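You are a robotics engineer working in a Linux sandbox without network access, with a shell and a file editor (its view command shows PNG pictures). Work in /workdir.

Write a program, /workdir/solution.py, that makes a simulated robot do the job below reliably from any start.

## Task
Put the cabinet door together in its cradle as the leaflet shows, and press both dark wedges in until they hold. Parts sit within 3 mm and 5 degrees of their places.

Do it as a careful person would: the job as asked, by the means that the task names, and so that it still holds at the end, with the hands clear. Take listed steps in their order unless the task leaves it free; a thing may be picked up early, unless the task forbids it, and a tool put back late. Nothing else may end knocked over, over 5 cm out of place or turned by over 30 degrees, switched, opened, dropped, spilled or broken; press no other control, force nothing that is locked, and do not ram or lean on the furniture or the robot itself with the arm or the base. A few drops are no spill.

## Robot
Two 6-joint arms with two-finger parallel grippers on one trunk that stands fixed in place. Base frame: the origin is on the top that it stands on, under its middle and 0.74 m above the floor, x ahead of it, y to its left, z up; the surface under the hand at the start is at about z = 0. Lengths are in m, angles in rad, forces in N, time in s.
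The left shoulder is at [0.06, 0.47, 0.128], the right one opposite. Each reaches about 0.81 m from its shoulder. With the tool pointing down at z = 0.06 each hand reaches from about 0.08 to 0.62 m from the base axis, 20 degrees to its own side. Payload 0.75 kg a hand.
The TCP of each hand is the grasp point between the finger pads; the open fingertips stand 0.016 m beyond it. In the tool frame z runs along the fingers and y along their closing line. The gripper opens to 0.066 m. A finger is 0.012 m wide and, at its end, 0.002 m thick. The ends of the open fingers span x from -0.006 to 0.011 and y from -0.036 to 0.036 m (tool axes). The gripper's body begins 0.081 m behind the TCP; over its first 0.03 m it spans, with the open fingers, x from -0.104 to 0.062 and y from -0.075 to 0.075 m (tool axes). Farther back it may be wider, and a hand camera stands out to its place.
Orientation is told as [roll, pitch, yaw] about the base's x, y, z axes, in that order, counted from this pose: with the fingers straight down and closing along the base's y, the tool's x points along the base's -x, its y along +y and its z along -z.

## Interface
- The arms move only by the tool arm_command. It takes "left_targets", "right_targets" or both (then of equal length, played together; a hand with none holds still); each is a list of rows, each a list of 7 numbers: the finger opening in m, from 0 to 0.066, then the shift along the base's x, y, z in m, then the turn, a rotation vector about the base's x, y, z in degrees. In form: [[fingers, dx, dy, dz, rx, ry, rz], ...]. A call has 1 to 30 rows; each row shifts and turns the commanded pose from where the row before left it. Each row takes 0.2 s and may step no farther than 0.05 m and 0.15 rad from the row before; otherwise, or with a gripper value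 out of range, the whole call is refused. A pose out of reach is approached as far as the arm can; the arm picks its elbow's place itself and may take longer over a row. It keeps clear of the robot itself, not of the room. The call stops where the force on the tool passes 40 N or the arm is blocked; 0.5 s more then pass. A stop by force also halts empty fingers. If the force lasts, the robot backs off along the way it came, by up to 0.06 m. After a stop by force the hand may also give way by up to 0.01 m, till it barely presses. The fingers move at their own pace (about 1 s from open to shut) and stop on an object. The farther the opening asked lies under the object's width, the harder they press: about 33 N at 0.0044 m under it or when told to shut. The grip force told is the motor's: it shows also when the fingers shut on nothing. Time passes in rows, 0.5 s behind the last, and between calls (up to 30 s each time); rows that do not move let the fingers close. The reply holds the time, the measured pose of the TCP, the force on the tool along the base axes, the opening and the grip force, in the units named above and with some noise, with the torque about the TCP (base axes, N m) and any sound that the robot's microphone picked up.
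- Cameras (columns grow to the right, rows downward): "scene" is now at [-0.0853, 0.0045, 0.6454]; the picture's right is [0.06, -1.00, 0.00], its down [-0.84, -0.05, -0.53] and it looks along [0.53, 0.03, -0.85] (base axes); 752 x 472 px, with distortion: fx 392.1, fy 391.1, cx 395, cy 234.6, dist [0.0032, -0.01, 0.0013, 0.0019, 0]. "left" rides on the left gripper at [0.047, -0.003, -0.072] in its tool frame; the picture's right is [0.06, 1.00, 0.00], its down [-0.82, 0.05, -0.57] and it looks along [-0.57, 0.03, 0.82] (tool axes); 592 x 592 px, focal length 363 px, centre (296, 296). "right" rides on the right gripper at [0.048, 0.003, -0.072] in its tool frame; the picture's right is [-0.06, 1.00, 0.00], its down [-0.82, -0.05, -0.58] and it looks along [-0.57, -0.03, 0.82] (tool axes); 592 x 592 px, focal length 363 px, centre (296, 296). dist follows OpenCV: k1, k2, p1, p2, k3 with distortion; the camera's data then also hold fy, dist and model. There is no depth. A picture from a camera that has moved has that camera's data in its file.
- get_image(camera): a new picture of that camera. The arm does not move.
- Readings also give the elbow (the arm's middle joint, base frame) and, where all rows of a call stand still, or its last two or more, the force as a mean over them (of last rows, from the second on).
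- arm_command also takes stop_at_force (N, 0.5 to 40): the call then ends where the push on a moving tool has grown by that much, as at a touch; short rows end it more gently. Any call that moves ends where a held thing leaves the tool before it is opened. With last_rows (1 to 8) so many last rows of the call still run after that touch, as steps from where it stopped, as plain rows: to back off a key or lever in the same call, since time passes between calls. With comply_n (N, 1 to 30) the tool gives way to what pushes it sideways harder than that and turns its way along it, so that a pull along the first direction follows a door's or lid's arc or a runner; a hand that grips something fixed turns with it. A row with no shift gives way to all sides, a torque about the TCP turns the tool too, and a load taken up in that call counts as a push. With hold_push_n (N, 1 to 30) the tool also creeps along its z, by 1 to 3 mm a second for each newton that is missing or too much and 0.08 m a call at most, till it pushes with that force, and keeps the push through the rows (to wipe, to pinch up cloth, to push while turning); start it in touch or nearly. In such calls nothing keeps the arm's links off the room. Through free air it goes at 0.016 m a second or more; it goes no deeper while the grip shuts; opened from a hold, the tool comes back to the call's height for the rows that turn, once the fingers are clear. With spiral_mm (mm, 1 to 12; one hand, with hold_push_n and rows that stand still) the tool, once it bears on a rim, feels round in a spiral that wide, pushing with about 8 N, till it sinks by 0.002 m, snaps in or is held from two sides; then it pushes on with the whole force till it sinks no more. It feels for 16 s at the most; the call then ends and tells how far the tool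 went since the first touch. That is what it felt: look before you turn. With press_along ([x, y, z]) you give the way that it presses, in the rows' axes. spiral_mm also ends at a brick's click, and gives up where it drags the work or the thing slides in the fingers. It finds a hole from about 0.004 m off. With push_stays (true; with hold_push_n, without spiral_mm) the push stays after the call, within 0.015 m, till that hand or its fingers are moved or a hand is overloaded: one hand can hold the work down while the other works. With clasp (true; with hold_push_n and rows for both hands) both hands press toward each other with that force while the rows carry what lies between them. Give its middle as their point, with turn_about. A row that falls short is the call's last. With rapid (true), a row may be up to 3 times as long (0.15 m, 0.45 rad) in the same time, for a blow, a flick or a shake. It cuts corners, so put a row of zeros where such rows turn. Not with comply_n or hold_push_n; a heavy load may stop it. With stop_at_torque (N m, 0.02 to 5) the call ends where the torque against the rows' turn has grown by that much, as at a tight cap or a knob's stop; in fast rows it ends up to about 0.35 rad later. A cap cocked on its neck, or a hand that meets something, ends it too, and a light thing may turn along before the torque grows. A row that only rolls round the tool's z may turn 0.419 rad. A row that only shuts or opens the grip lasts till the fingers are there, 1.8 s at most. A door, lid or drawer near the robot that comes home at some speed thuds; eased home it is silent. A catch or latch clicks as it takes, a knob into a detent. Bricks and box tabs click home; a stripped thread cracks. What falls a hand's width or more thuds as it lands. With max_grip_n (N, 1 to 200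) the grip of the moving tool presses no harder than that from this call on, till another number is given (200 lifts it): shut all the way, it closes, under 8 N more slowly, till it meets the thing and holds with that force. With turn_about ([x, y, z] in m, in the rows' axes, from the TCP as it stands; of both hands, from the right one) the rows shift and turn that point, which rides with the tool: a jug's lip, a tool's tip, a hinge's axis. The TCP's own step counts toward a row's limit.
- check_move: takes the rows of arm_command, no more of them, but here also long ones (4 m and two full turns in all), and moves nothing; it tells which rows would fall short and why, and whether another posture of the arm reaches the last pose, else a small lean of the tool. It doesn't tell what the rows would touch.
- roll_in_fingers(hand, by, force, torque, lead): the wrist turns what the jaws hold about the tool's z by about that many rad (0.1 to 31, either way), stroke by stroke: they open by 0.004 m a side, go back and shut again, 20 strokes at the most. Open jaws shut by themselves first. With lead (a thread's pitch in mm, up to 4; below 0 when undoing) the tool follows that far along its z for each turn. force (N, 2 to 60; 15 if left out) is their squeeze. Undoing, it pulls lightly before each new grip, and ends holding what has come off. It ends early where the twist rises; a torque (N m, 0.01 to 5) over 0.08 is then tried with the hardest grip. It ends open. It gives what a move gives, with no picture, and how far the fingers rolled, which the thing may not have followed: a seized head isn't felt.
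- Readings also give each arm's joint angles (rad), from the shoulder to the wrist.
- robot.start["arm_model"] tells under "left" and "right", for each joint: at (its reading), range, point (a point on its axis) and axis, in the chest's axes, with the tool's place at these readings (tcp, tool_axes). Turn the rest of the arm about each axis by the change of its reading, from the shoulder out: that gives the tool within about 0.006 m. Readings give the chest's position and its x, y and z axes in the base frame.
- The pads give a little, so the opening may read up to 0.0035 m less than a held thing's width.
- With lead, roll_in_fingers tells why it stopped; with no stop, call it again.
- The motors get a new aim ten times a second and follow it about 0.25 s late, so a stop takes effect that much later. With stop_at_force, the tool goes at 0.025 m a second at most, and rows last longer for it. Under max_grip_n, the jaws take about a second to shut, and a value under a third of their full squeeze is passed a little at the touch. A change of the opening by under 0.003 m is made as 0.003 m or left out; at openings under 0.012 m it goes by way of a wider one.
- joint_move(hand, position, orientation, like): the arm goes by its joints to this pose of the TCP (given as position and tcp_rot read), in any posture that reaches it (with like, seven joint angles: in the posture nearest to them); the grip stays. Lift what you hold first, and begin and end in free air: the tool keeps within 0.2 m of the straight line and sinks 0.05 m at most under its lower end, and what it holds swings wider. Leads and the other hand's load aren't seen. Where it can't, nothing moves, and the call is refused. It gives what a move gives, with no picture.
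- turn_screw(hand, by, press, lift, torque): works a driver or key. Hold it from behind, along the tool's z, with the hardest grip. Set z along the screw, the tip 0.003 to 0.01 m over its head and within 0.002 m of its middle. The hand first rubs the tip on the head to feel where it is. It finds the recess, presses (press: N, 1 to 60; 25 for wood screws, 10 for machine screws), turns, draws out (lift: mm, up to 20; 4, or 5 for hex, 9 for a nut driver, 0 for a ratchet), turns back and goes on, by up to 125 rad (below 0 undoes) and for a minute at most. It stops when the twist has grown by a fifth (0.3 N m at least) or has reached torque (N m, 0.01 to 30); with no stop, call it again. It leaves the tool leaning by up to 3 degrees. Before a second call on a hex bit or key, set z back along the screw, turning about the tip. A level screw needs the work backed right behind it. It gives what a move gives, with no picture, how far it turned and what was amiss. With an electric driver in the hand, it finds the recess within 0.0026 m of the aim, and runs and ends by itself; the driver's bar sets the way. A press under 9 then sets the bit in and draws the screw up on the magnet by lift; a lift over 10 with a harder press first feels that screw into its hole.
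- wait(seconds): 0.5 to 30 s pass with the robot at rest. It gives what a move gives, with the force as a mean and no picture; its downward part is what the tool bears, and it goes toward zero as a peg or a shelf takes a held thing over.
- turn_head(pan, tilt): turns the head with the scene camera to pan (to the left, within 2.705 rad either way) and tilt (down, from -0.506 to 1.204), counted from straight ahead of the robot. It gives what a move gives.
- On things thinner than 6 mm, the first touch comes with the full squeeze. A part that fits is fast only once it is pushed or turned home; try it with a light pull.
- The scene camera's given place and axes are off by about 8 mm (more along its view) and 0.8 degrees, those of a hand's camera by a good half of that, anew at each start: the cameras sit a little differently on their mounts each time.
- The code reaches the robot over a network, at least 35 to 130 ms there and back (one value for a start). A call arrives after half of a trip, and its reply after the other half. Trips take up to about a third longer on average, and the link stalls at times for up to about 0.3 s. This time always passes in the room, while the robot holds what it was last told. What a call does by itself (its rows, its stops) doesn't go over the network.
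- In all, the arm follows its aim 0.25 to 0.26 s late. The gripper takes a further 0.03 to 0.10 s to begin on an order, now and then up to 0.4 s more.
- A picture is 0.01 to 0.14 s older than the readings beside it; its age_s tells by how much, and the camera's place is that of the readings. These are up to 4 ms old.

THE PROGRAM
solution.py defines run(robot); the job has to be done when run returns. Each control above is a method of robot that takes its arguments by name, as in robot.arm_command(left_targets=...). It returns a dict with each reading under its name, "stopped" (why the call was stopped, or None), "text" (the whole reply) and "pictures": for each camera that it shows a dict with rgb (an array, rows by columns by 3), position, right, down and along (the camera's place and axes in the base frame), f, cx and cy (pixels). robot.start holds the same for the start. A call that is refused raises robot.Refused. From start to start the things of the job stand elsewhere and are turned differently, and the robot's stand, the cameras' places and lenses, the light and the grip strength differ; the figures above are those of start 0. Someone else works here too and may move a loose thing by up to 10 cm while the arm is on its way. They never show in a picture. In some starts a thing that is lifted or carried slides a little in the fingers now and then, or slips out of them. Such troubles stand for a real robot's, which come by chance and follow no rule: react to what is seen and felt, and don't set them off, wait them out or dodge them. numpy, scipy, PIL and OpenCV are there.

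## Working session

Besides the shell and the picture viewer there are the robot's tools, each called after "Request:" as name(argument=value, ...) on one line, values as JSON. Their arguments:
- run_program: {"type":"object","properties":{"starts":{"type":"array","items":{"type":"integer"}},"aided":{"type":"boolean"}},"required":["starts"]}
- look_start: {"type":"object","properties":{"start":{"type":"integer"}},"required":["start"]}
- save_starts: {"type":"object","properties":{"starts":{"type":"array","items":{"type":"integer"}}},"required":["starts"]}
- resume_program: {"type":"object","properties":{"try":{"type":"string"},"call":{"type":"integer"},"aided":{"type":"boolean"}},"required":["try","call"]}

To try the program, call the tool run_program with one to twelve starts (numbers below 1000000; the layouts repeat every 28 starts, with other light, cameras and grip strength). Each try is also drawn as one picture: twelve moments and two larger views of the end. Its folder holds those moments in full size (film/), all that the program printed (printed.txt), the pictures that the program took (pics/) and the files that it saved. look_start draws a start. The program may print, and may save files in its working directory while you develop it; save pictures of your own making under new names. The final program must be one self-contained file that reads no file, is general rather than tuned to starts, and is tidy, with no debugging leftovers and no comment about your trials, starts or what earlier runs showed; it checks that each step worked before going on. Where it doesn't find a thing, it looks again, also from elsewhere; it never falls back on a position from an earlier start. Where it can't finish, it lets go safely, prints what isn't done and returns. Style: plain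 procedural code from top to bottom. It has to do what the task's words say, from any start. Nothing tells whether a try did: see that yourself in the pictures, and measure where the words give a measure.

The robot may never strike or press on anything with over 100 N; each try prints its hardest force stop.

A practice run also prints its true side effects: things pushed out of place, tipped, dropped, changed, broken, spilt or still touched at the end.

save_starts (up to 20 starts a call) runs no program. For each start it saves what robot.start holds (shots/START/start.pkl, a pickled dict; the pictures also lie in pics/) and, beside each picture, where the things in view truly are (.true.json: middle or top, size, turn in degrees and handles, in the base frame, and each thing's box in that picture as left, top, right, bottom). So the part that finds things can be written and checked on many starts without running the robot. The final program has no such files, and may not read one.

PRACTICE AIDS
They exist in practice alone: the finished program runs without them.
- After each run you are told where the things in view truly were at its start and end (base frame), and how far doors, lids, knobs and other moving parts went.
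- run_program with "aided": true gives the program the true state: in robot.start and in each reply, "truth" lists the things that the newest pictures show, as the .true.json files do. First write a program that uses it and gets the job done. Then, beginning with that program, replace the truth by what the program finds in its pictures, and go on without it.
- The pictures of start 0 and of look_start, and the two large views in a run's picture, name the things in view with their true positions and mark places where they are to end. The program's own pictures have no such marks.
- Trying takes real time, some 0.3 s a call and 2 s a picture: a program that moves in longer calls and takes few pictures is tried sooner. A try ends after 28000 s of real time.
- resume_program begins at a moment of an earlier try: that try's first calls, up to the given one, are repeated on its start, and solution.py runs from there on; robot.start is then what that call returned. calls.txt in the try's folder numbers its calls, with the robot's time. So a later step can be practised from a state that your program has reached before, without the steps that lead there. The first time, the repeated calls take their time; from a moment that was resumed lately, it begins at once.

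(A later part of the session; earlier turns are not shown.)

```bash
cd /workdir && cat src/f_move.py
```

```text
# ---------------------------------------------------------------- moving

# A joint starts to move only once its aim leads it by this much, beyond what its load asks for.
FRICTION = np.array([0.0048, 0.0105, 0.0075, 0.003, 0.0025, 0.005])
JERK = np.array([0.001, 0.0015, 0.003, 0.002, 0.002, 0.003])        # how far from its goal it then stops
GIVE = np.array([0.0035, 0.0035, 0.0028, 0.018, 0.012, 0.03])       # radians for each N m


def bodies_of(job, *without):
    """Shapes and poses of the things, but for the named ones."""
    return [(SHAPES[thing["kind"]], thing["pose"]) for name, thing in job["things"].items()
            if name not in without and thing["state"] != "lost"]


def fixtures(job):
    return [name for name, thing in job["things"].items() if thing["state"] == "fixed"]


def tool_of(arm):
    return tool_pose(arm["hand"], arm["joints"], arm["errors"])


def holder_of(job, name):
    return next((arm for arm in job["arms"].values() if arm["held"] == name), None)


def call(job, control, **arguments):
    """Calls the robot and keeps its readings. Raises RuntimeError on a stop or if a held part is gone."""
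    reply = getattr(job["robot"], control)(**arguments)
    if job["pressed"] and "snap" in str(reply.get("heard")):
        job["pressed"].update(fast=True, pose=job["pressed"]["seat"])
    for hand, arm in job["arms"].items():
        read_arm(arm, reply)
        if reply["stopped"] and (arguments.get("hand") == hand or hand + "_targets" in arguments):
            arm.update(aim=arm["joints"].copy(), knocked=True)
    for arm in job["arms"].values():
        if arm["held"]:
            thing = job["things"][arm["held"]]
            thing["pose"] = tool_of(arm) @ arm["grip"]
            if arm["width"] < 0.003:
                arm["held"] = None
                thing.update(state="lost", tumbled=True)
                raise RuntimeError(f"the {thing['kind']} slipped out of the hand")
    if reply["stopped"]:
        raise RuntimeError(f"a move was stopped: {reply['stopped']}")
    return reply


def read_arm(arm, reply):
    """Keeps the joint readings, made finer by the reading of the tool's place."""
    hand = arm["hand"]
    joints = np.delete(reply[hand + "_joint angles"], 2)
    axes, origins = links(hand, joints, NO_ERRORS)
    slopes = joint_slopes(hand, axes, origins, origins[5])[:3]
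    miss = reply[hand + "_position"] - origins[5]
    arm["joints"] = joints + slopes.T @ np.linalg.solve(slopes @ slopes.T + 0.01 * np.eye(3), miss)
    arm["width"] = reply[hand + "_width"]
    arm["force"] = np.array(reply[hand + "_contact_force"])


def send(job, arm, aims):
    """Leads the arm through these joint aims, a row for each."""
    for first in range(0, len(aims), 30):
        rows = []
        for aim in aims[first:first + 30]:
            step = difference(tool_pose(arm["hand"], aim, NO_ERRORS), tool_pose(arm["hand"], arm["aim"], NO_ERRORS))
            parts = 1 + int(max(length(step[:3]) / 0.045, length(step[3:]) / 0.14))
            rows += [[arm["opening"], *(step[:3] / parts).tolist(), *np.degrees(step[3:] / parts).tolist()]] * parts
            arm["aim"] = aim
        for start in range(0, len(rows), 30):
            call(job, "arm_command", **{arm["hand"] + "_targets": rows[start:start + 30]})


def set_fingers(job, arm, opening):
    opening = float(np.clip(opening, 0, OPEN))
    if opening != arm["opening"]:
        arm["opening"] = opening
        send(job, arm, [arm["aim"]])


def sag(arm, joints):
    """The lead that the joints need to bear the arm's own weight."""
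    axes, origins = links(arm["hand"], joints, NO_ERRORS)
    lifts = joint_slopes(arm["hand"], axes, origins, origins[5] - 0.1 * axes[5][:, 2])[2]
    return lifts * [0, 0.038, 0.028, 0.085, 0.07, 0]


def swing(job, arm, goal, splits=0):
    """One straight move in joint space; in halves or by rows if the robot refuses it."""
    start, aim = arm["joints"], goal + sag(arm, goal)
    tool = tool_pose(arm["hand"], aim, NO_ERRORS)
    axes = tool[:3, :3] @ TOOL_DOWN
    angles = np.arctan2([axes[2, 1], -axes[2, 0], axes[1, 0]], [axes[2, 2], length(axes[:2, 0]), axes[0, 0]])
    try:
        before, arm["aim"] = arm["aim"], aim
        call(job, "joint_move", hand=arm["hand"], position=tool[:3, 3].tolist(), orientation=angles.tolist(),
             like=np.insert(aim, 2, 0).tolist())
    except job["robot"].Refused:
        arm["aim"] = before
        if splits < 2:
            swing(job, arm, (start + goal) / 2, splits + 1)
            return swing(job, arm, goal, splits + 1)
        send(job, arm, np.linspace(before, aim, 2 + int(np.abs(aim - before).max() / 0.06))[1:])
    if np.abs(difference(tool, tool_pose(arm["hand"], arm["joints"], NO_ERRORS))).max() > 0.1:
        raise RuntimeError(f"the {arm['hand']} arm did not get to its posture")
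    seen = aim - arm["joints"] - FRICTION * np.sign(goal - start) - sag(arm, goal)
    arm["lead"] = sag(arm, goal) + np.clip(0.4 * seen, -0.004, 0.004) * (np.abs(goal - start) > 0.04)


def obstacles_for(job, arm, *without):
    return bodies_of(job, arm["held"], *without) + arm_bodies(job["arms"][OTHER[arm["hand"]]])


def load_of(job, arm):
    return load_balls(SHAPES[job["things"][arm["held"]]["kind"]], arm["grip"]) if arm["held"] else None


def way_out(arm, joints, room):
    """Postures that begin with these and take the hand straight back or up, out of a tight place."""
    tool = tool_pose(arm["hand"], joints, arm["errors"])
    best, most = joints[None], room(joints)[0]
    least = most - 0.002
    for way in (np.array([0, 0, 1]), -tool[:3, 2]):
        tools = np.array([shift(*way * 0.01 * k) @ tool for k in range(13)])
        path = postures(arm["hand"], tools, arm["errors"])[int(joints[4] < 0)]
        for count in range(2, len(path) + 1):
            if most > ROOM or not (np.abs(path[count - 1] - path[count - 2]) < 0.25).all():
                break
            here = room(path[count - 1])[0]
            if here < least:
                break
            if here > most + 0.002:
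                best, most = path[:count], here
    return best


def travel(job, arm, goal):
    """Takes the arm and what it holds to a posture, round everything that is known."""
    if np.abs(goal - arm["joints"]).max() < 0.04:
        return
    bodies, load = obstacles_for(job, arm), load_of(job, arm)

    def room(joints):
        return room_for(arm, joints, bodies, arm["width"], load, job["floor"])

    leaving, coming = way_out(arm, arm["joints"], room), way_out(arm, goal, room)[::-1]
    path = (route(leaving[-1], coming[0], room, ROOM, job["rng"])
            or route(leaving[-1], coming[0], room, 0.6 * ROOM, job["rng"]))
    if path is None:
        raise RuntimeError(f"no free way for the {arm['hand']} arm")
    lead_along(job, arm, leaving[1:])
    for corner in path:
        for stage in np.linspace(arm["joints"], corner, 2 + int(np.abs(corner - arm["joints"]) @ LEVERS / 1.1))[1:]:
            swing(job, arm, stage)
    if np.abs(arm["joints"] - coming[0]).max() > 0.15:
        raise RuntimeError(f"the {arm['hand']} arm did not get to its posture")
    lead_along(job, arm, coming[1:], free=True)


def park(job, arm):
    travel(job, arm, PARKED)


def lead_along(job, arm, path, free=False):
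    """Leads the joints through these postures, making up for their friction and sag. In free air it learns the sag."""
    if not len(path):
        return
    before = arm["joints"]
    lead = np.clip(arm["aim"] - before, arm["lead"] - FRICTION - 0.005, arm["lead"] + FRICTION + 0.005)
    aims = []
    for joints, step in zip(path, np.diff(np.vstack([before, path]), axis=0)):
        way = np.sign(step) * (np.abs(step) * min(len(path), 3) > 0.001)
        wanted = arm["lead"] + FRICTION * way
        lead = np.where(way * (wanted - lead) > 0, wanted, lead)
        aims.append(joints + lead)
    send(job, arm, aims)
    arm["lead"] = arm["lead"] + sag(arm, path[-1]) - sag(arm, before)
    if free and np.abs(path[-1] - arm["joints"]).max() < 0.012:
        seen = arm["aim"] - arm["joints"] - FRICTION * way
        arm["lead"] = arm["lead"] + 0.35 * (seen - arm["lead"]) * (way * (arm["joints"] - before) > 0.003)


def follow(job, arm, tools, free=False):
    """Leads the tool through these poses, which lie close to one another."""
    path = postures(arm["hand"], np.array(tools), arm["errors"])[int(arm["joints"][4] < 0)]
    if not (np.abs(np.diff(np.vstack([arm["joints"], path]), axis=0)) < 0.4).all():
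        raise RuntimeError(f"the {arm['hand']} arm can't follow a straight line here")
    lead_along(job, arm, path, free)


def steer(job, arm, goal, free=False):
    """Leads the tool along a straight line."""
    start = tool_of(arm)
    change = difference(goal, start)
    count = 1 + int(max(length(change[:3]), 0.2 * length(change[3:])) / 0.01)
    follow(job, arm, [nudged(start, change * k / count) for k in range(1, count + 1)], free)


def edge_toward(job, arm, goal, points, weights, free):
    """A short move with only those joints whose help outweighs their jerk. Gives False if there are none.

    The weights tell how much a miss of the tool's given points counts, along the base's axes.
    """
    tool = tool_of(arm)
    axes, origins = links(arm["hand"], arm["joints"], arm["errors"])
    scale = np.array(weights) / np.sqrt(len(points))
    slopes = [joint_slopes(arm["hand"], axes, origins, point) for point in apply(tool, points)]
    slopes = np.vstack([scale[:, None] * slope[:3] for slope in slopes] + [0.06 * slopes[0][3:]])
    miss = np.r_[(scale * (apply(goal, points) - apply(tool, points))).ravel(), 0.06 * difference(goal, tool)[3:]]
    best, least = None, miss @ miss
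    for chosen in (np.arange(1, 64)[:, None] >> np.arange(6) & 1):
        used = slopes * chosen
        step = np.linalg.solve(used.T @ used + 1e-5 * np.eye(6), used.T @ miss)
        left = ((miss - used @ step) ** 2).sum() + ((used * JERK) ** 2).sum()
        if left < least:
            best, least = step, left
    if best is not None:
        lead_along(job, arm, arm["joints"] + np.outer([0.5, 1], best), free)
    return best is not None


def settle(job, arm, goal, points=(PINCH,), weights=(1, 1, 1), tries=5):
    """Brings the tool's given points as near to their goal as the joints allow. Gives the miss that is left."""
    if length(difference(goal, tool_of(arm)) * [1, 1, 1, 0.2, 0.2, 0.2]) > 0.008:
        steer(job, arm, goal, free=True)
    for _ in range(tries):
        if not edge_toward(job, arm, goal, points, weights, True):
            break
    return np.linalg.norm((apply(goal, points) - apply(tool_of(arm), points)) * weights, axis=1).max()


def press(job, arm, touch, force):
    """Lets the fingertips bear down with this force, straight above or below where this tool pose has them."""
    rise = (apply(tool_of(arm), FINGERTIP) - apply(touch, FINGERTIP))[2]
    joints = postures(arm["hand"], shift(z=rise) @ touch, arm["errors"])[int(arm["joints"][4] < 0)]
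    if not (np.abs(joints - arm["joints"]) < 0.1).all():
        raise RuntimeError(f"the {arm['hand']} hand has slid off")
    axes, origins = links(arm["hand"], joints, arm["errors"])
    torques = -force * joint_slopes(arm["hand"], axes, origins, apply(shift(z=rise) @ touch, FINGERTIP))[2]
    aim = joints + arm["lead"] + GIVE * torques + FRICTION * np.clip(torques / 0.5, -1, 1) * 0.8
    send(job, arm, np.linspace(arm["aim"], aim, 2 + int(np.abs(aim - arm["aim"]).max() / 0.015))[1:])


# ---------------------------------------------------------------- looking

def snap(job, camera):
    """A picture whose camera pose is fitted to the cradle and racks; this also calibrates the camera or arm."""
    view = view_of(job["robot"].get_image(camera=camera)["pictures"][camera])
    view.update(camera=camera, robot=POLE + [body for arm in job["arms"].values() for body in arm_bodies(arm)])
    arm = job["arms"].get(camera)
    jitter = spread_of(0.0004, 0.0012)
    if arm:
        view["pose"], slope = camera_model(arm, arm["joints"])
        doubt, wide = slope @ arm["doubt"] @ slope.T + 2 * jitter, spread_of(0.008, 0.04)
    else:
        view["pose"], doubt = job["scene"] or (view["pose"], spread_of(0.008, 0.015))
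        wide = spread_of(0.008, 0.015)
    colour = table_colour(view, bodies_of(job))
    if colour is not None and len(job["table"][camera]) < 7:
        job["table"][camera].append(colour)
    usual = np.median(job["table"][camera] or job["table"]["scene"], 0)
    view["table"] = usual if colour is None else usual - usual.mean() + colour.mean()
    if not job["things"]:
        return view
    names = fixtures(job)
    fixed, others = [(SHAPES[name], job["things"][name]["pose"]) for name in names], bodies_of(job, *names)
    found = fit_camera(view, fixed, others, view["pose"], doubt, job["rng"])
    for _ in range(3):
        if found["support"] < 0.55 and found["count"] > 60 and (not arm or len(arm["sightings"]) < 6):
            again = fit_camera(view, fixed, others, view["pose"], wide, job["rng"])
            found = again if again["support"] > found["support"] else found
    if found["support"] >= 0.55 and found["count"] > 30:
        view.update(pose=found["pose"], fitted=True)
        if not arm:
            job["scene"] = view["pose"], 2 * jitter
        elif found["count"] > 60:
            trust = np.linalg.inv(np.linalg.inv(found["weight"] / 4 + np.eye(6)) + jitter)
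            arm["sightings"].append((arm["joints"], view["pose"], trust))
            calibrate(arm)
    return view


def pictures(job, *cameras):
    call(job, "wait", seconds=0.5)
    return [snap(job, camera) for camera in cameras]


def singly(job, *cameras):
    """Pictures as groups of one, to be fitted one after another."""
    return [[view] for view in pictures(job, *cameras)]


def viewpoint(job, arm, points, distance, liking, without=(), keep_off=()):
    """The posture from which the hand's camera best shows the points; liking(view, joints) adds to the choice."""
    rng, middle = job["rng"], points.mean(0)
    count = 1500
    rise, heading = rng.uniform(0.15, 1.45, count), rng.uniform(-np.pi, np.pi, count)
    axes = about(2, heading) @ about(1, np.pi / 2 + rise) @ about(2, rng.uniform(-np.pi, np.pi, count))
    places = middle - axes[..., 2] * rng.uniform(*distance, (count, 1))
    cameras = pose(axes @ about(0, -rng.uniform(0.0, 0.4, count)), places)
    _, joints, cost = reachable(arm, (cameras @ inverse(arm["mount"]))[:, None])
    joints = joints[:, 0]
    cost = 0.2 * cost + 0.08 * np.abs(joints - arm["joints"]) @ LEVERS
    kept = np.nonzero(cost < np.quantile(np.r_[cost, 9], 0.7))[0][:300]
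    if len(kept):
        bodies = obstacles_for(job, arm) + list(keep_off)
        kept = kept[room_for(arm, joints[kept], bodies, arm["width"], None, job["floor"]) > ROOM + 0.005][:100]
    best, most = None, -np.inf
    for index in kept:
        view = {**arm["lens"], "pose": camera_model(arm, joints[index])[0],
                "robot": POLE + arm_bodies(arm, joints[index])[:2] + arm_bodies(job["arms"][OTHER[arm["hand"]]])}
        shown = showing(view, points, bodies_of(job, *without)).mean()
        worth = shown + liking(view, joints[index]) - cost[index] if shown > 0.2 else -np.inf
        if worth > most:
            best, most = joints[index], worth
    return best


def look_at(job, arm, points, distance, liking, without=(), keep_off=()):
    """Takes the free hand to a good viewpoint and gives its picture in a list, or an empty list."""
    set_fingers(job, arm, OPEN)
    joints = viewpoint(job, arm, points, distance, liking, without, keep_off)
    if joints is None:
        return []
    travel(job, arm, joints)
    return pictures(job, arm["hand"])


def skin_of(thing):
    return apply(thing["pose"], SHAPES[thing["kind"]]["skin"][:40])


def refit(job, name, groups, doubt):
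    """Fits a thing to one group of views after another, about where it should be; the last counts most.

    Gives 1, and keeps the new pose, if some group bears it out; else -1 if one speaks against it; else 0.
    """
    thing = job["things"][name]
    shape, others = SHAPES[thing["kind"]], bodies_of(job, name)
    verdict = 0
    for views in filter(None, groups):
        best = None
        for scale in (1, 3, 3, 6, 10):
            found = fit_body(views, shape, others, thing["pose"], doubt * scale ** 2, job["rng"])
            if scale > 1:
                found = fit_body(views, shape, others, found["pose"], doubt, job["rng"])
                found["support"] -= 5 / (found["count"] + 5)        # a wide search matches a few edges by chance
            if not best or found["support"] + found["worth"] > best["support"] + best["worth"] + 0.02 * scale:
                best = found
            if best["count"] < 8 or (scale > 1 and best["support"] > 0.7):
                break
        if best["support"] > 0.5:
            thing["pose"], verdict = best["pose"], 1
            doubt = np.linalg.inv(np.linalg.inv(doubt) + best["weight"] / 4) + spread_of(0.0012, 0.006)
        elif not verdict and best["support"] < 0.33 and best["count"] > 25:
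            verdict = -1
    arm = holder_of(job, name)
    if arm:
        arm["grip"] = inverse(tool_of(arm)) @ thing["pose"]
    return verdict


def other_poses(job, arm, views):
    """Where the held part may have got to, by turning about the line of the pads or by sliding between the fingers."""
    tool, grip, rng, count = tool_of(arm), arm["grip"], job["rng"], 15000
    for angle in (0.5, -0.5, 1, -1, 1.5, -1.5):
        yield tool @ shift(*PINCH) @ turn(y=angle) @ shift(*-PINCH) @ grip
    shape = SHAPES[job["things"][arm["held"]]["kind"]]
    touches = apply(grip, rng.uniform(shape["low"], shape["high"], (count, 3))) * [1, 0, 1]
    angles, depths = rng.uniform(-np.pi, np.pi, count), rng.uniform(-0.06, 0.008, count)
    frames = (tool @ pose(about(1, angles), np.outer(depths, (0, 0, 1)))
              @ pose(about(1, np.zeros(count)), -touches) @ grip)
    maps = [evidence(view, shape["material"], bodies_of(job, arm["held"])) for view in views]
    points = (shape["skin"][:60] @ np.swapaxes(frames[:, :3, :3], 1, 2) + frames[:, None, :3, 3]).astype(np.float32)
    yield from frames[np.argsort(-agreement(votes(views, maps, points)).mean(1))[:4]]


def measure_held(job, arm, *groups):
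    """Finds how the part lies in the hand. Of a wedge, the fingers hide too much from the hand's own camera."""
    tool, thing, grip = tool_of(arm), job["things"][arm["held"]], arm["grip"]
    twist = 0.025 if arm["width"] > 0.03 else 0.015
    groups = [[view for view in views if (view["camera"], thing["kind"]) != (arm["hand"], "wedge")] for views in groups]
    for number, frame in enumerate(itertools.chain([tool @ grip], other_poses(job, arm, sum(groups, [])))):
        thing["pose"], carry = frame, carried_to(apply(tool, PINCH), frame[:3, 3])
        doubt = carry @ own_spread(tool, np.array([0.003, 0.0015, 0.003]), np.array([twist, 0.04, twist])) @ carry.T
        if refit(job, arm["held"], groups, doubt) >= (1 if number else 0):
            return
    arm["grip"], thing["pose"] = grip, tool @ grip
    raise RuntimeError(f"the {thing['kind']} can't be made out in the hand")
```

```bash
cd /workdir && sed -n 1,330p src/h_carry.py
```

```text
# ---------------------------------------------------------------- choosing holds

HOVER = 0.012           # above the height at which a part begins to enter
HAND_OVER = 1.2         # its cost against that of awkward holds
HOPELESS = 6.0          # the cost of a hold that is hardly worth trying

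# Per kind: its leading points; the heights above its seat at which they pass a rim, at which it is checked
# and at which it is let go; how far it is lifted at first; how far from its middle and how hard it is pushed home.
FITS = {"rail": {"tips": [(0, 0, -RAIL_END)], "rims": (0.044, 0.035),
                 "check": 0.0, "release": 0.0, "lift": 0.065, "push": (0, 15)},
        "panel": {"tips": [(0, -0.06, -0.068), (0, 0.06, -0.068)], "rims": (0.173, 0.129, 0.009),
                  "check": 0.02, "release": 0.02, "lift": 0.065, "push": (0.015, 15)},
        "upper stile": {"tips": [(0, -PITCH, -0.0225), (0, PITCH, -0.0225)], "rims": (0.044, 0.035, 0.008),
                        "check": 0.0, "release": 0.0, "lift": 0.065, "push": (0.1, 20)},
        "wedge": {"tips": [(0, 0, -WEDGE_END)], "rims": (0.0305,),
                  "check": 0.018, "release": 0.01, "lift": 0.042, "push": (0, 30)}}
FITS["end rail"] = FITS["middle rail"] = FITS["rail"]


def lift_for(thing):
    return np.array([0, 0, FITS[thing["kind"]]["lift"]])


def seats_for(job, kind):
    """The poses in the door that are still free for this kind of part."""
    ends = [shift(y=-PITCH, z=RAIL_HEIGHT), turn(z=np.pi) @ shift(y=-PITCH, z=RAIL_HEIGHT)]
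    wedge = shift(y=0.1685, z=DOOR_TOP - 0.0065)
    seats = {"rail": ends + [shift(z=RAIL_HEIGHT)], "end rail": ends, "middle rail": [shift(z=RAIL_HEIGHT)],
             "panel": [shift(y=side * PITCH / 2, z=PANEL_HEIGHT) for side in (1, -1)],
             "upper stile": [shift(z=UPPER_HEIGHT)], "wedge": [wedge, turn(z=np.pi) @ wedge]}[kind]
    taken = [thing["seat"][:3, 3] for thing in job["things"].values() if thing["state"] == "placed"]
    return [seat for seat in (job["jig"] @ seat for seat in seats)
            if all(length(seat[:3, 3] - place) > 0.01 for place in taken)]


def cheapest(plans):
    return min(plans, key=lambda plan: plan["cost"], default=None)


def shunned(arm, tools):
    """A cost for tool poses that are like those in which this arm has failed."""
    unlike = [((tools - failed)[:, :3] ** 2).sum(1) @ [2, 2, 2, 1500] for failed in arm["failed"]]
    return 0.8 * np.exp(-np.reshape(unlike, (len(unlike), len(tools)))).sum(0)


def holds(arm, tools, openings, way, bodies):
    """Those of the tool poses that the arm can come in to, with these openings, and can carry from along way.

    Gives their numbers, their postures (backed off, at the part, half way, at the end of the way) and costs.
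    """
    chains = np.stack([tools @ shift(z=-BACK_OFF), tools, shift(*way / 2) @ tools, shift(*way) @ tools], 1)
    index, joints, cost = reachable(arm, chains)
    room, openings = np.full(len(index), ROOM), np.broadcast_to(openings, len(tools))[index]
    for stage in (1, 0, 2, 3):
        for opening in np.unique(openings):
            alive = (room > 0.001) & (openings == opening)
            if alive.any():
                room[alive] = np.minimum(room[alive], room_for(arm, joints[alive, stage], bodies, opening))
    kept = room > 0.001
    return index[kept], joints[kept], (cost + shunned(arm, tools[index]) + 90 * np.maximum(0.008 - room, 0))[kept]


def seat_holds(job, arm, name, seat, tools, widths):
    """Like holds, for putting the part into this seat; the tool poses are given in the seat's frame."""
    fit = FITS[job["things"][name]["kind"]]
    return holds(arm, seat @ shift(z=fit["release"]) @ tools, widths + SLACK,
                 seat[:3, 2] * (fit["rims"][0] + HOVER - fit["release"]), bodies_of(job, name))


def good_grasps(job, arm, name):
    """The grasps with which this arm could put the part into a free seat, with their widths and costs."""
    kind = job["things"][name]["kind"]
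    tools, widths, costs = GRASPS[kind]
    good = []
    for seat in seats_for(job, kind):
        index, _, cost = seat_holds(job, arm, name, seat, tools, widths)
        good += [(flip @ tools[index], widths[index], costs[index] + cost) for flip in SYMMETRIES[kind]]
    return [np.concatenate(part) for part in zip(*good)]


def some_of(costs, count, rng):
    """Numbers of the cheapest and of some others."""
    order = np.argsort(costs)
    return np.r_[order[:count // 3], rng.permutation(order[count // 3:])[:count - count // 3]].astype(int)


def partners(grasps, tool, width, count, rng):
    """Those of the grasps with which a second hand can take the part from this hold."""
    index = np.nonzero(grasps[0][:, :3, 2] @ tool[:3, 2] < 0.4)[0]
    index = index[some_of(grasps[2][index], count, rng)]
    tools, widths, costs = (part[index] for part in grasps)
    apart = np.zeros(len(index))
    for each in np.unique(widths):
        apart[widths == each] = hands_apart(tools[widths == each], each, tool, width)
    kept = apart > 0.006
    return tools[kept], widths[kept], (costs + 60 * np.maximum(0.012 - apart, 0))[kept]


def plan_pick(job, name, onward=True, hands=HANDS):
    """The cheapest way to pick the part up, counting the hand-overs on its way into the door, or None."""
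    thing, rng = job["things"][name], job["rng"]
    good = {hand: good_grasps(job, arm, name) if onward else GRASPS[thing["kind"]] for hand, arm in job["arms"].items()}
    bodies, plans = bodies_of(job, name), []
    for hand in hands:
        arm = job["arms"][hand]
        for direct, (tools, widths, costs) in ((True, good[hand]), (False, GRASPS[thing["kind"]])):
            index, joints, cost = holds(arm, thing["pose"] @ tools, widths + SLACK, lift_for(thing), bodies)
            cost = cost + costs[index] + rng.uniform(0, 0.05, len(index))
            for k in some_of(cost, 3 if direct else 60, rng):
                total = cost[k] + (0 if direct else HAND_OVER)
                if total > min((plan["cost"] for plan in plans), default=np.inf):
                    continue
                if not direct:
                    after = partners(good[OTHER[hand]], tools[index[k]], widths[index[k]], 200, rng)[2]
                    total += after.min(initial=3 * HAND_OVER)
                plans.append({"cost": total, "arm": arm, "grasp": tools[index[k]], "width": widths[index[k]],
                              "joints": joints[k]})
    return cheapest(plans)


def plan_tweeze(job, name):
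    """How to take a wedge out of a tight place with the very fingertips, at any slant that there is room for."""
    thing, rng, count = job["things"][name], job["rng"], 5000
    bodies, plans = bodies_of(job, name), []
    for (axis, width), slack in itertools.product(enumerate((WEDGE_THICKNESS, 0.009, 2 * WEDGE_END)), (0.008, 0.013)):
        lines = np.outer(rng.choice([-1, 1], count), np.eye(3)[axis])
        ways = (rng.normal(size=(count, 3)) * 0.6 - thing["pose"][2, :3]) * (lines == 0)
        ways /= np.linalg.norm(ways, axis=1)[:, None]
        depth, along = rng.uniform(-0.0005, 0.004, count), rng.uniform(-0.016, 0.019, count) * (axis < 2)
        square = pose(np.stack([np.cross(lines, ways), lines, ways], 2),
                      depth[:, None] * ways + np.outer(along, (0, 0, 1)))
        slant = rng.normal(size=(count, 3)) * [1, 0, 1] * 0.002 / width
        grasps = square @ pose(Rotation.from_rotvec(slant).as_matrix()) @ shift(*-FINGERTIP)
        tools, balls = thing["pose"] @ grasps, hand_balls(width + slack)
        placed = placed_balls(tools[:, :3, :3], tools[:, :3, 3], balls)
        room = np.minimum(gaps_to(bodies, placed, balls[:, 3]) + 0.001,
                          gaps_to([(SHAPES["wedge"], thing["pose"])], placed, balls[:, 3]))
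        costs = (-600 * np.minimum(room, 0.004) - 300 * depth + 20 * np.abs(along)
                 + 1.5 * np.linalg.norm(slant, axis=1) + 2 * tools[:, 2, 2])
        kept = np.nonzero((room > 0.0015) & ((placed[..., 2] - balls[:, 3]).min(1) > 0.001))[0]
        for arm in job["arms"].values():
            index, joints, cost = holds(arm, tools[kept], width + slack, lift_for(thing), bodies)
            plans += [{"cost": costs[k] + extra, "arm": arm, "width": width, "opening": width + slack,
                       "grasp": shift(*-0.0015 * thing["pose"][2, :3]) @ grasps[k], "joints": chain,
                       "hold": square[k] @ shift(*-FINGERTIP)}
                      for k, chain, extra in zip(kept[index], joints, cost)]
    return cheapest(plans)


def midair(job, arm, count):
    """Poses for the held part out in the open, with the arm's postures there and backed off, and their costs."""
    frames = pose(Rotation.from_quat(job["rng"].normal(size=(count, 4))).as_matrix(),
                  job["rng"].uniform((0.12, -0.15, 0.26), (0.4, 0.15, 0.44), (count, 3)))
    tools = frames @ inverse(arm["grip"])
    index, joints, cost = reachable(arm, np.stack([tools, tools @ shift(z=-BACK_OFF)], 1))
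    return frames[index], joints, cost + 0.15 * np.abs(joints[:, 0] - arm["joints"]) @ LEVERS


def plan_hand_over(job, giver, grasps):
    """Where the other hand can take the held part with one of these grasps, or None."""
    taker, rng = job["arms"][OTHER[giver["hand"]]], job["rng"]
    tools, widths, costs = partners(grasps, inverse(giver["grip"]), giver["width"], 600, rng)
    if not len(tools):
        return None
    costs = costs + shunned(taker, tools)
    frames, joints, cost = midair(job, giver, 12000)
    grasp = np.argsort(costs)[(rng.random(len(frames)) ** 2 * len(tools)).astype(int)]
    takes = frames @ tools[grasp]
    index, other_joints, other_cost = reachable(taker, np.stack([takes @ shift(z=-BACK_OFF), takes], 1))
    bodies, load = bodies_of(job, giver["held"]), load_of(job, giver)
    for k in np.argsort(cost[index] + other_cost + costs[grasp[index]])[:150]:
        giving, taking = joints[index[k]], other_joints[k]
        if (room_for(giver, giving, bodies + arm_bodies(taker, taking[1])[3:], OPEN, load).min() > ROOM
                and room_for(taker, taking, bodies + arm_bodies(giver, giving[0])[3:], OPEN).min() > ROOM):
            return {"giving": giving[0], "joints": taking, "grasp": tools[grasp[index[k]]],
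                    "width": widths[grasp[index[k]]], "arm": taker}
    return None


# ---------------------------------------------------------------- taking parts

def widest(arm, joints, width, bodies):
    """An opening that leaves room both round a part of this width and to the bodies."""
    openings = np.minimum(width + np.array([0.024, 0.018, 0.014, 0.01]), OPEN)
    rooms = [min(room_for(arm, joints, bodies, opening).min(), (opening - width) / 2) for opening in openings]
    return openings[int(np.argmax(np.round(rooms, 3)))]


def back_off(job, arm):
    steer(job, arm, tool_of(arm) @ shift(z=-BACK_OFF))


def close_on(job, name, plan):
    """Goes in from the backed-off pose and shuts the fingers on the part; backs off again if that fails."""
    arm, opening = plan["arm"], plan["arm"]["opening"]
    goal = job["things"][name]["pose"] @ plan["grasp"]
    settle(job, arm, goal @ shift(z=-0.03), tries=1)
    for back in (0.02, 0.01, 0):
        steer(job, arm, goal @ shift(z=-back))
        if length(difference(goal @ shift(z=-back), tool_of(arm))[:3]) > 0.006:
            break
    else:
        if settle(job, arm, goal, tries=3) < 0.004:
            set_fingers(job, arm, 0)
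            call(job, "wait", seconds=0.5)
            if max(plan["width"] - 0.0045, 0.003) < arm["width"] < max(plan["width"] + 0.0015, WEDGE_HEAD):
                return
            set_fingers(job, arm, opening)
    back_off(job, arm)
    raise RuntimeError(f"the fingers did not get hold of the {job['things'][name]['kind']}")


def feel_taper(arm):
    """Sets right how a wedge lies in the hand by the fingers' opening, which is wide only across its head."""
    at_head, across = apply(inverse(arm["grip"]), PINCH)[2] > 0, abs(arm["grip"][1, 1]) > 0.7
    wide = WEDGE_THICKNESS < arm["width"] < WEDGE_HEAD
    if wide and not at_head:
        arm["grip"] = arm["grip"] @ turn(x=np.pi)
    if wide != across and (wide or at_head):
        arm["grip"] = arm["grip"] @ turn(z=np.pi / 2)


def let_go(job, arm):
    """Gives up the hold on a part that the hand can get no farther with."""
    name, arm["held"] = arm["held"], None
    job["things"][name].update(state="lost", tumbled=True)
    set_fingers(job, arm, arm["width"] + 0.016)
    back_off(job, arm)
    lose(job, name)


def check_unmoved(thing, before, grasp, leeway=1):
    change = difference(thing["pose"] @ grasp, before @ grasp) / leeway
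    if length(change[:3]) > 0.01 or length(change[3:]) > 0.15:
        raise RuntimeError(f"the {thing['kind']} has shifted")


def approach(job, name, plan):
    """Takes the hand up to the part and sees that it is still there. An unclear view will do from the third time on."""
    arm, thing = plan["arm"], job["things"][name]
    travel(job, arm, plan["joints"][0])
    before = thing["pose"]
    if refit(job, name, singly(job, "scene", arm["hand"]), spread_of(0.002, 0.015)) < (1 if thing["misses"] < 3 else 0):
        lose(job, name)
    check_unmoved(thing, before, plan["grasp"])


def comes_free(job, arm):
    """Tries a pressed wedge with a light pull. If the stile comes along, the wedge holds and is left where it was."""
    tool, wedge, stile = tool_of(arm), job["things"][arm["held"]], job["things"]["upper stile"]
    steer(job, arm, shift(z=0.016) @ tool)
    doubt = own_spread(stile["seat"], np.array([0.001, 0.001, 0.004]), np.array([0.02, 0.005, 0.005]))
    seen = refit(job, "upper stile", [pictures(job, arm["hand"], "scene")], doubt) > 0
    stays, stile["pose"] = seen and height_of(stile).max() < 0.005, stile["seat"]
    if not stays:
        steer(job, arm, shift(z=-0.002) @ tool)
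        arm["held"] = None
        wedge.update(state="placed", fast=seen, pose=tool @ arm["grip"])
        set_fingers(job, arm, arm["width"] + 0.016)
        back_off(job, arm)
    return stays


def pick(job, name, plan):
    arm, thing = plan["arm"], job["things"][name]
    thing["misses"] += 1
    arm["failed"].append(thing["pose"] @ plan["grasp"])
    set_fingers(job, arm, plan.get("opening") or widest(arm, plan["joints"][:2], plan["width"], bodies_of(job, name)))
    approach(job, name, plan)
    close_on(job, name, plan)
    arm.update(held=name, grip=inverse(plan.get("hold", plan["grasp"])))
    arm["failed"].pop()
    thing.update(state="held", misses=0, tries=0)
    if thing["kind"] == "wedge":
        feel_taper(arm)
    lifted = shift(*lift_for(thing)) @ tool_of(arm)
    try:
        if thing["kind"] == "wedge" and thing["pushes"] and not comes_free(job, arm):
            return
        steer(job, arm, lifted)
    except RuntimeError:
        if arm["held"]:
            let_go(job, arm)
        raise
    measure_held(job, arm, *singly(job, "scene", arm["hand"]))


def hand_over(job, giver, plan):
    taker, name = plan["arm"], giver["held"]
    park(job, taker)
    travel(job, giver, plan["giving"])
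    set_fingers(job, taker, plan["width"] + 0.016)
    planned = job["things"][name]["pose"]
    measure_held(job, giver, *singly(job, giver["hand"], "scene"))
    check_unmoved(job["things"][name], planned, plan["grasp"])
    travel(job, taker, plan["joints"][0])
    measure_held(job, giver, *singly(job, taker["hand"]))
    taker["failed"].append(plan["grasp"])
    close_on(job, name, plan)
    taker["failed"].pop()
    giver["held"] = None
    taker.update(held=name, grip=inverse(plan["grasp"]))
    if job["things"][name]["kind"] == "wedge":
        feel_taper(taker)
    set_fingers(job, giver, giver["width"] + 0.012)
    back_off(job, giver)
    measure_held(job, taker, *singly(job, "scene", taker["hand"]))
    park(job, giver)


def door_to_come(job, kind):
    """The parts that will stand in the cradle by the time that this kind of part is wanted."""
    kinds = ("rail", "panel") if kind == "upper stile" else ("rail",)
    return [(SHAPES[each], seat) for each in kinds for seat in seats_for(job, each)]


def room_round(job, name, frames, margin):
    """For each of these poses of a part, its distance from the other things and the door to come, less the margin."""
    thing = job["things"][name]
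    rim = load_balls(SHAPES[thing["kind"]], pose())
    bodies = bodies_of(job, name) + door_to_come(job, thing["kind"]) + POLE + list(map(base_of, job["arms"].values()))
    return gaps_to(bodies, placed_balls(frames[:, :3, :3], frames[:, :3, 3], rim), rim[:, 3] + margin)


def prospect(job, name, frame):
    """What it would cost to take the part on to the door from this pose."""
    moved = {**job, "things": {**job["things"], name: {**job["things"][name], "pose": frame}}}
    plan = plan_pick(moved, name) or plan_scoop(moved, name)
    return min(plan["cost"], HOPELESS) if plan else HOPELESS
```

```bash
cd /workdir && sed -n 331,601p src/h_carry.py
```

```text
def set_down(job, arm):
    """Lays the held part on a free spot of the table, where it can be taken again beside the growing door.

    Where the hold allows no pose in which the part would rest, it is let go as low as can be.
    """
    name, rng, count = arm["held"], job["rng"], 12000
    thing = job["things"][name]
    shape = SHAPES[thing["kind"]]
    rests = np.array([pose()] if thing["kind"] == "upper stile" else
                     [turn(*way * np.pi / 2) for way in np.vstack([np.eye(3)[:2], -np.eye(3)[:2]])])
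    frames = rests[rng.integers(len(rests), size=count)]
    tilted = rng.random(count) < 0.4
    tilts = Rotation.from_rotvec(rng.normal(size=(count, 3)) * 0.4 * tilted[:, None]).as_matrix()
    frames[:, :3, :3] = about(2, rng.uniform(-np.pi, np.pi, count)) @ tilts @ frames[:, :3, :3]
    frames[:, :2, 3] = rng.uniform((0.05, -0.3), (0.55, 0.4), (count, 2))
    drop = rng.choice([0, 0, 0, 0, 0.004, 0.008, 0.014, 0.025], count)
    frames[:, 2, 3] = drop - (frames[:, 2, :3] @ np.vstack(shape["solids"]).T).min(1)
    room = room_round(job, name, frames, 0.012)
    frames, tilted, drop, room = (part[room > 0] for part in (frames, tilted, drop, room))
    index, joints, cost = holds(arm, frames @ inverse(arm["grip"]), arm["width"] + 2 * SLACK,
                                lift_for(thing), bodies_of(job, name) + door_to_come(job, thing["kind"]))
    if not len(index):
        raise RuntimeError(f"there is no free spot for the {thing['kind']}")
    cost = (cost - 30 * room[index] + 0.5 * np.abs(joints[:, 1] - arm["joints"]) @ LEVERS
            + tilted[index] * (8 + 50 * frames[index, 2, 3]) + 700 * drop[index])
    best = min(some_of(cost, 12 if thing["kind"] == "wedge" else 6, rng),
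               key=lambda k: 0.5 * cost[k] + prospect(job, name, frames[index[k]]))
    frame, joints, falls = frames[index[best]], joints[best], tilted[index[best]] or drop[index[best]] > 0
    park(job, job["arms"][OTHER[arm["hand"]]])
    travel(job, arm, joints[-1])
    settle(job, arm, shift(z=0.008) @ frame @ inverse(arm["grip"]), tries=1)
    steer(job, arm, shift(z=-0.003) @ frame @ inverse(arm["grip"]))
    arm["held"] = None
    thing.update(state="loose", pose=frame, moves=thing["moves"] + 1, tumbled=thing["tumbled"] or falls)
    set_fingers(job, arm, widest(arm, joints[:2], arm["width"], bodies_of(job, name)))
    back_off(job, arm)
    if falls or refit(job, name, singly(job, arm["hand"], "scene"), spread_of(0.002, 0.015)) < 1:
        thing["state"] = "lost"


# ---------------------------------------------------------------- telling which way round a part is

def read_taper(job, name):
    """Looks closely at a fallen wedge, at one face after another, to tell its head from its tip."""
    thing = job["things"][name]
    guesses = thing["pose"] @ np.array([turn(x=flip) @ turn(z=roll) for flip in (0, np.pi) for roll in (0, np.pi / 2)])
    place, merits, views = thing["pose"][:3, 3], np.zeros(4), []
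    for attempt in range(5):
        def facing(view, joints):
            return 2 * abs(unit(view["pose"][:3, 3] - place) @ thing["pose"][:3, attempt % 2])

        for hand in sorted(HANDS, key=lambda hand: length(SHOULDER[hand] - place)):
            park(job, job["arms"][OTHER[hand]])
            seen = look_at(job, job["arms"][hand], skin_of(thing), (0.13, 0.2 + 0.04 * attempt), facing, [name])
            if seen:
                break
        views += seen
        for k, frame in enumerate(guesses if seen else ()):
            for doubt in (spread_of(0.003, 0.06), spread_of(0.001, 0.03)):
                found = fit_body(seen, SHAPES["wedge"], bodies_of(job, name), frame, doubt, job["rng"])
                frame = found["pose"]
            merits[k] += found["support"] + found["worth"]
        if len(views) > 1 and np.diff(np.sort(merits))[-1] > 0.15:
            break
    thing["pose"] = guesses[merits.argmax()]
    if refit(job, name, [views], spread_of(0.002, 0.05)) < 1:
        lose(job, name)
    thing["tumbled"] = False


def edge_points(kind, side):
    """Rows of points across one edge of a rail or stile: its two rims, and between them where a groove would be."""
    runs = np.linspace(-0.052, 0.052, 21)
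    if kind == "upper stile":
        runs = np.sign(runs + 0.001) * (0.025 + 2 * np.abs(runs))
    points = np.array([[(x, side * 0.0225, run) for x in (-0.007, -0.0025, 0, 0.0025, 0.007)] for run in runs])
    return points[..., [0, 2, 1]] if kind == "upper stile" else points


def show_edge(job, arm, points):
    """Turns this edge of the held part to the scene camera, and gives the picture."""
    frames, joints, cost = midair(job, arm, 12000)
    sights = np.einsum("nij,ni->nj", frames[:, :3, :3], job["scene"][0][:3, 3] - frames[:, :3, 3])
    far = np.linalg.norm(sights, axis=1)
    sights /= far[:, None]
    facing = sights @ unit(points.mean((0, 1)))
    cost = cost + 4 * far + 3 * np.abs(np.abs(sights[:, 0]) - 0.45) + 9 * np.maximum(0.6 - facing, 0)
    best = np.argsort(cost)[:250]
    best = best[room_for(arm, joints[best, 0], obstacles_for(job, arm), arm["width"], load_of(job, arm)) > ROOM]
    if not len(best):
        raise RuntimeError("the part can't be turned to the camera")
    for k in best:
        view = {**job["scene lens"], "pose": job["scene"][0], "robot": arm_bodies(arm, joints[k, 0])}
        shown = showing(view, apply(frames[k], points).reshape(-1, 3), []).reshape(-1, 5).all(1)
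        cost[k] += 10 * max(0.55 - shown.mean(), 0)
    travel(job, arm, joints[best[cost[best].argmin()], 0])
    views = pictures(job, "scene")
    measure_held(job, arm, views)
    return views[0]


def groove_contrast(job, name, view, points):
    """How much the middle of this edge differs in brightness from its rims."""
    points = apply(job["things"][name]["pose"], points.reshape(-1, 3))
    shown = showing(view, points, bodies_of(job, name)).reshape(-1, 5).all(1)
    light = np.log(colours_at(view, project(view, points)[0]).mean(1) + 4).reshape(-1, 5)[shown]
    if len(light) < 5:
        return None
    light = np.median(light - light[:, [0, 4]].mean(1, keepdims=True), 0)
    return np.abs(light[1:4]).max() - abs(light[0])


def read_grooves(job, arm):
    """Finds out which edges of the held part have a groove: that tells the rails apart, and a stile's underside."""
    name = arm["held"]
    thing, grooved = job["things"][name], {}
    for side in (1, -1):
        points = edge_points(thing["kind"], side)
        for _ in range(4):
            contrast = groove_contrast(job, name, show_edge(job, arm, points), points)
            if contrast is not None and not 0.12 < contrast < 0.3:
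                grooved[side] = contrast >= 0.3
                break
    stile, both = thing["kind"] == "upper stile", all(grooved.values())
    kind = "upper stile" if stile else "middle rail" if both else "end rail"
    if len(grooved) < 2 or not any(grooved.values()) or (stile and both) or not seats_for(job, kind):
        raise RuntimeError(f"the {thing['kind']}'s grooves can't be made out")
    if not grooved[-1 if stile else 1]:
        arm["grip"] = arm["grip"] @ (turn(y=np.pi) if stile else turn(z=np.pi))
    thing.update(kind=kind, pose=tool_of(arm) @ arm["grip"], tumbled=False)


# ---------------------------------------------------------------- working with the fingertips

def pointing(leans):
    """Tool poses with the fingertips at the origin, pointing down but for these leans about the tool's x and y."""
    return np.array([turn(x=np.pi) @ turn(z=roll) @ turn(*lean) @ shift(*-FINGERTIP)
                     for roll in np.radians(np.arange(0, 360, 15)) for lean in leans])


STEEP = pointing([(0, lean) for lean in (0, 0.2, -0.2, 0.4, -0.4)])
SLANTED = pointing(list(itertools.product((0, 0.4, -0.4), (0, 0.3, -0.3, 0.6, -0.6, 0.9, -0.9))))


def touches(job, name, spot, way, stances):
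    """The ways to set the shut fingertips on this spot of a part, and to move them along way."""
    tools, plans = spot @ stances, []
    for hand, arm in job["arms"].items():
        index, joints, cost = holds(arm, tools, 0.004, way, bodies_of(job, name))
        cost = cost + 4 * (1 + tools[index, :3, 2] @ spot[:3, 2]) + length(SHOULDER[hand] - spot[:3, 3])
        plans += [{"cost": cost[k], "arm": arm, "tool": stances[index[k]], "joints": joints[k], "way": way}
                  for k in range(len(index))]
    return plans


def feel_down(job, arm, touch, deepest):
    """Lowers the fingertips in short steps, from just above this tool pose, until they bear on something."""
    settle(job, arm, shift(z=0.005) @ touch, [FINGERTIP], (1, 1, 0.3))
    idle = arm["force"][2]
    for _ in range(12):
        before = apply(tool_of(arm), FINGERTIP)[2]
        sunk = apply(touch, FINGERTIP)[2] - before
        steer(job, arm, shift(z=-sunk - 0.005) @ touch)
        if before - apply(tool_of(arm), FINGERTIP)[2] < 0.001 or sunk > deepest or arm["force"][2] > idle + 14:
            return


def plan_drag(job, name, share):
    """How to draw a lying part toward more room, by a spot this share of the way to its end; or None."""
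    thing = job["things"][name]
    place, shape = thing["pose"][:3, 3], SHAPES[thing["kind"]]
    above = apply(thing["pose"], share * shape["high"] * (shape["high"] == shape["high"].max())) + [0, 0, 1]
    hull = solid_of([np.vstack(shape["solids"])], WOOD)
    spot = shift(*above - [0, 0, cast([(hull, thing["pose"])], above, np.array([[0, 0, -1.0]]))[0][0]])
    ways = np.array([(far * np.cos(angle), far * np.sin(angle), 0)
                     for angle in np.arange(16) * np.pi / 8 for far in (0.04, 0.09, 0.15)])
    room = np.array([room_round(job, name, np.array([shift(*way * stage) @ thing["pose"] for way in ways]),
                                0.02 * (stage == 1)) for stage in np.linspace(0, 1, 7)])
    cramp = sum(np.maximum(0.24 - np.linalg.norm((place + ways - SHOULDER[hand])[:, :2], axis=1), 0) for hand in HANDS)
    costs = (-60 * room[-1] + 4 * np.linalg.norm((place + ways - job["jig"][:3, 3]) * [1, 0.6, 0], axis=1)
             + 40 * cramp + job["rng"].uniform(0, 0.3 * thing["moves"], len(ways)))
    free = (room[1:-1].min(0) > np.minimum(room[0], 0.005) - 0.002) & (room[-1] > -0.02) & on_table(place + ways, 0.08)
    plans = []
    for k in np.argsort(costs):
        plan = free[k] and len(plans) < 14 and cheapest(touches(job, name, spot, ways[k], SLANTED))
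        if plan:
            cost = plan["cost"] + 0.5 * costs[k] + prospect(job, name, shift(*ways[k]) @ thing["pose"])
            plans.append({**plan, "cost": cost, "tool": spot @ plan["tool"]})
    return cheapest(plans)


def drag(job, name):
    """Draws a lying part along the table with the fingertips."""
    thing = job["things"][name]
    thing["moves"] += 1
    shares = job["rng"].permutation([0, -0.65, 0.65]) if thing["moves"] > 2 else (0, -0.65, 0.65)
    plan = next(filter(None, (plan_drag(job, name, share) for share in shares)), None)
    if not plan:
        thing.update(state="lost", tumbled=True)
        raise RuntimeError(f"the {thing['kind']} lies where the fingers can't take it")
    arm, touch = plan["arm"], plan["tool"]
    set_fingers(job, arm, 0)
    travel(job, arm, plan["joints"][0])
    try:
        feel_down(job, arm, touch, 0.006)
        steer(job, arm, shift(*plan["way"]) @ shift(z=-0.003) @ tool_of(arm))
    finally:
        thing["pose"] = shift(*plan["way"]) @ thing["pose"]
        steer(job, arm, shift(z=BACK_OFF) @ tool_of(arm))
    park(job, arm)
    thing.update(state="lost", misses=0)


def plan_scoop(job, name):
    """How to get one finger under the rim of a fallen panel, which is too wide for the jaws; or None."""
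    if job["things"][name]["kind"] != "panel":
        return None
    frame = job["things"][name]["pose"]
    up = np.array([np.copysign(1, frame[2, 0]), 0, 0])
    options = []
    for inward, half in (((0, 0, 1), 0.068), ((0, 0, -1), 0.068), ((0, 1, 0), 0.0605), ((0, -1, 0), 0.0605)):
        for roll, pitch, depth, opening in itertools.product(
                (1, -1), np.radians((0, 10, 20, 29, 33)), (0.008, 0.014, 0.025, 0.045), (0.035, OPEN)):
            rim = pose(np.array([np.cross(roll * up, inward), roll * up, inward]).T, -half * np.array(inward))
            grasp = rim @ shift(*[0, 0, depth] - FINGERTIP)
            under = rim @ turn(x=roll * pitch) @ shift(*[0, roll * (opening / 2 - 0.0006), depth] - FINGERTIP)
            outside = shift(*np.multiply(inward, -depth - 0.015)) @ under
            raised = under @ shift(y=roll * max(2 * half * np.sin(pitch) - opening / 2, 0))
            chain = frame @ np.array([shift(*0.035 * up) @ outside, outside, under, raised])
            options.append({"tools": np.array([*chain, shift(z=0.065) @ chain[-1]]), "opening": opening, "grasp": grasp,
                            "cost": pitch - 40 * depth + 0.5 * abs(inward[1])})
    plans = []
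    for arm in job["arms"].values():
        for index, joints, cost in zip(*reachable(arm, np.array([option["tools"] for option in options]))):
            option = options[index]
            room = room_for(arm, joints, bodies_of(job, name), option["opening"], floor=-0.003).min()
            if room > 0.002:
                cost += option["cost"] + shunned(arm, option["tools"][2:3])[0]
                plans.append({**option, "arm": arm, "joints": joints, "cost": cost})
    return cheapest(plans)


def scoop(job, name, plan):
    """Slides the lower finger under the panel's rim, tips the panel up with it and shuts the jaws."""
    arm, thing = plan["arm"], job["things"][name]
    thing["misses"] += 1
    arm["failed"].append(plan["tools"][2])
    set_fingers(job, arm, plan["opening"])
    before = thing["pose"]
    approach(job, name, plan)
    above, outside, under, raised, lifted = thing["pose"] @ inverse(before) @ plan["tools"]
    if min(apply(outside, FINGERTIP + [0, side * plan["opening"] / 2, 0])[2] for side in (1, -1)) < 0.007:
        feel_down(job, arm, outside, 0.008)
        under, raised = shift(z=tool_of(arm)[2, 3] - outside[2, 3] - 0.001) @ np.array([under, raised])
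    else:
        settle(job, arm, outside)
    steer(job, arm, under)
    steer(job, arm, under @ shift(z=0.002))
    steer(job, arm, raised)
    set_fingers(job, arm, 0)
    call(job, "wait", seconds=0.5)
    if arm["width"] < 0.004:
        set_fingers(job, arm, plan["opening"])
        back_off(job, arm)
        lose(job, name)
    arm["failed"].pop()
    arm.update(held=name, grip=inverse(plan["grasp"]))
    thing.update(state="held", misses=0, tries=0)
    steer(job, arm, lifted)
    measure_held(job, arm, *singly(job, arm["hand"], "scene"))
```

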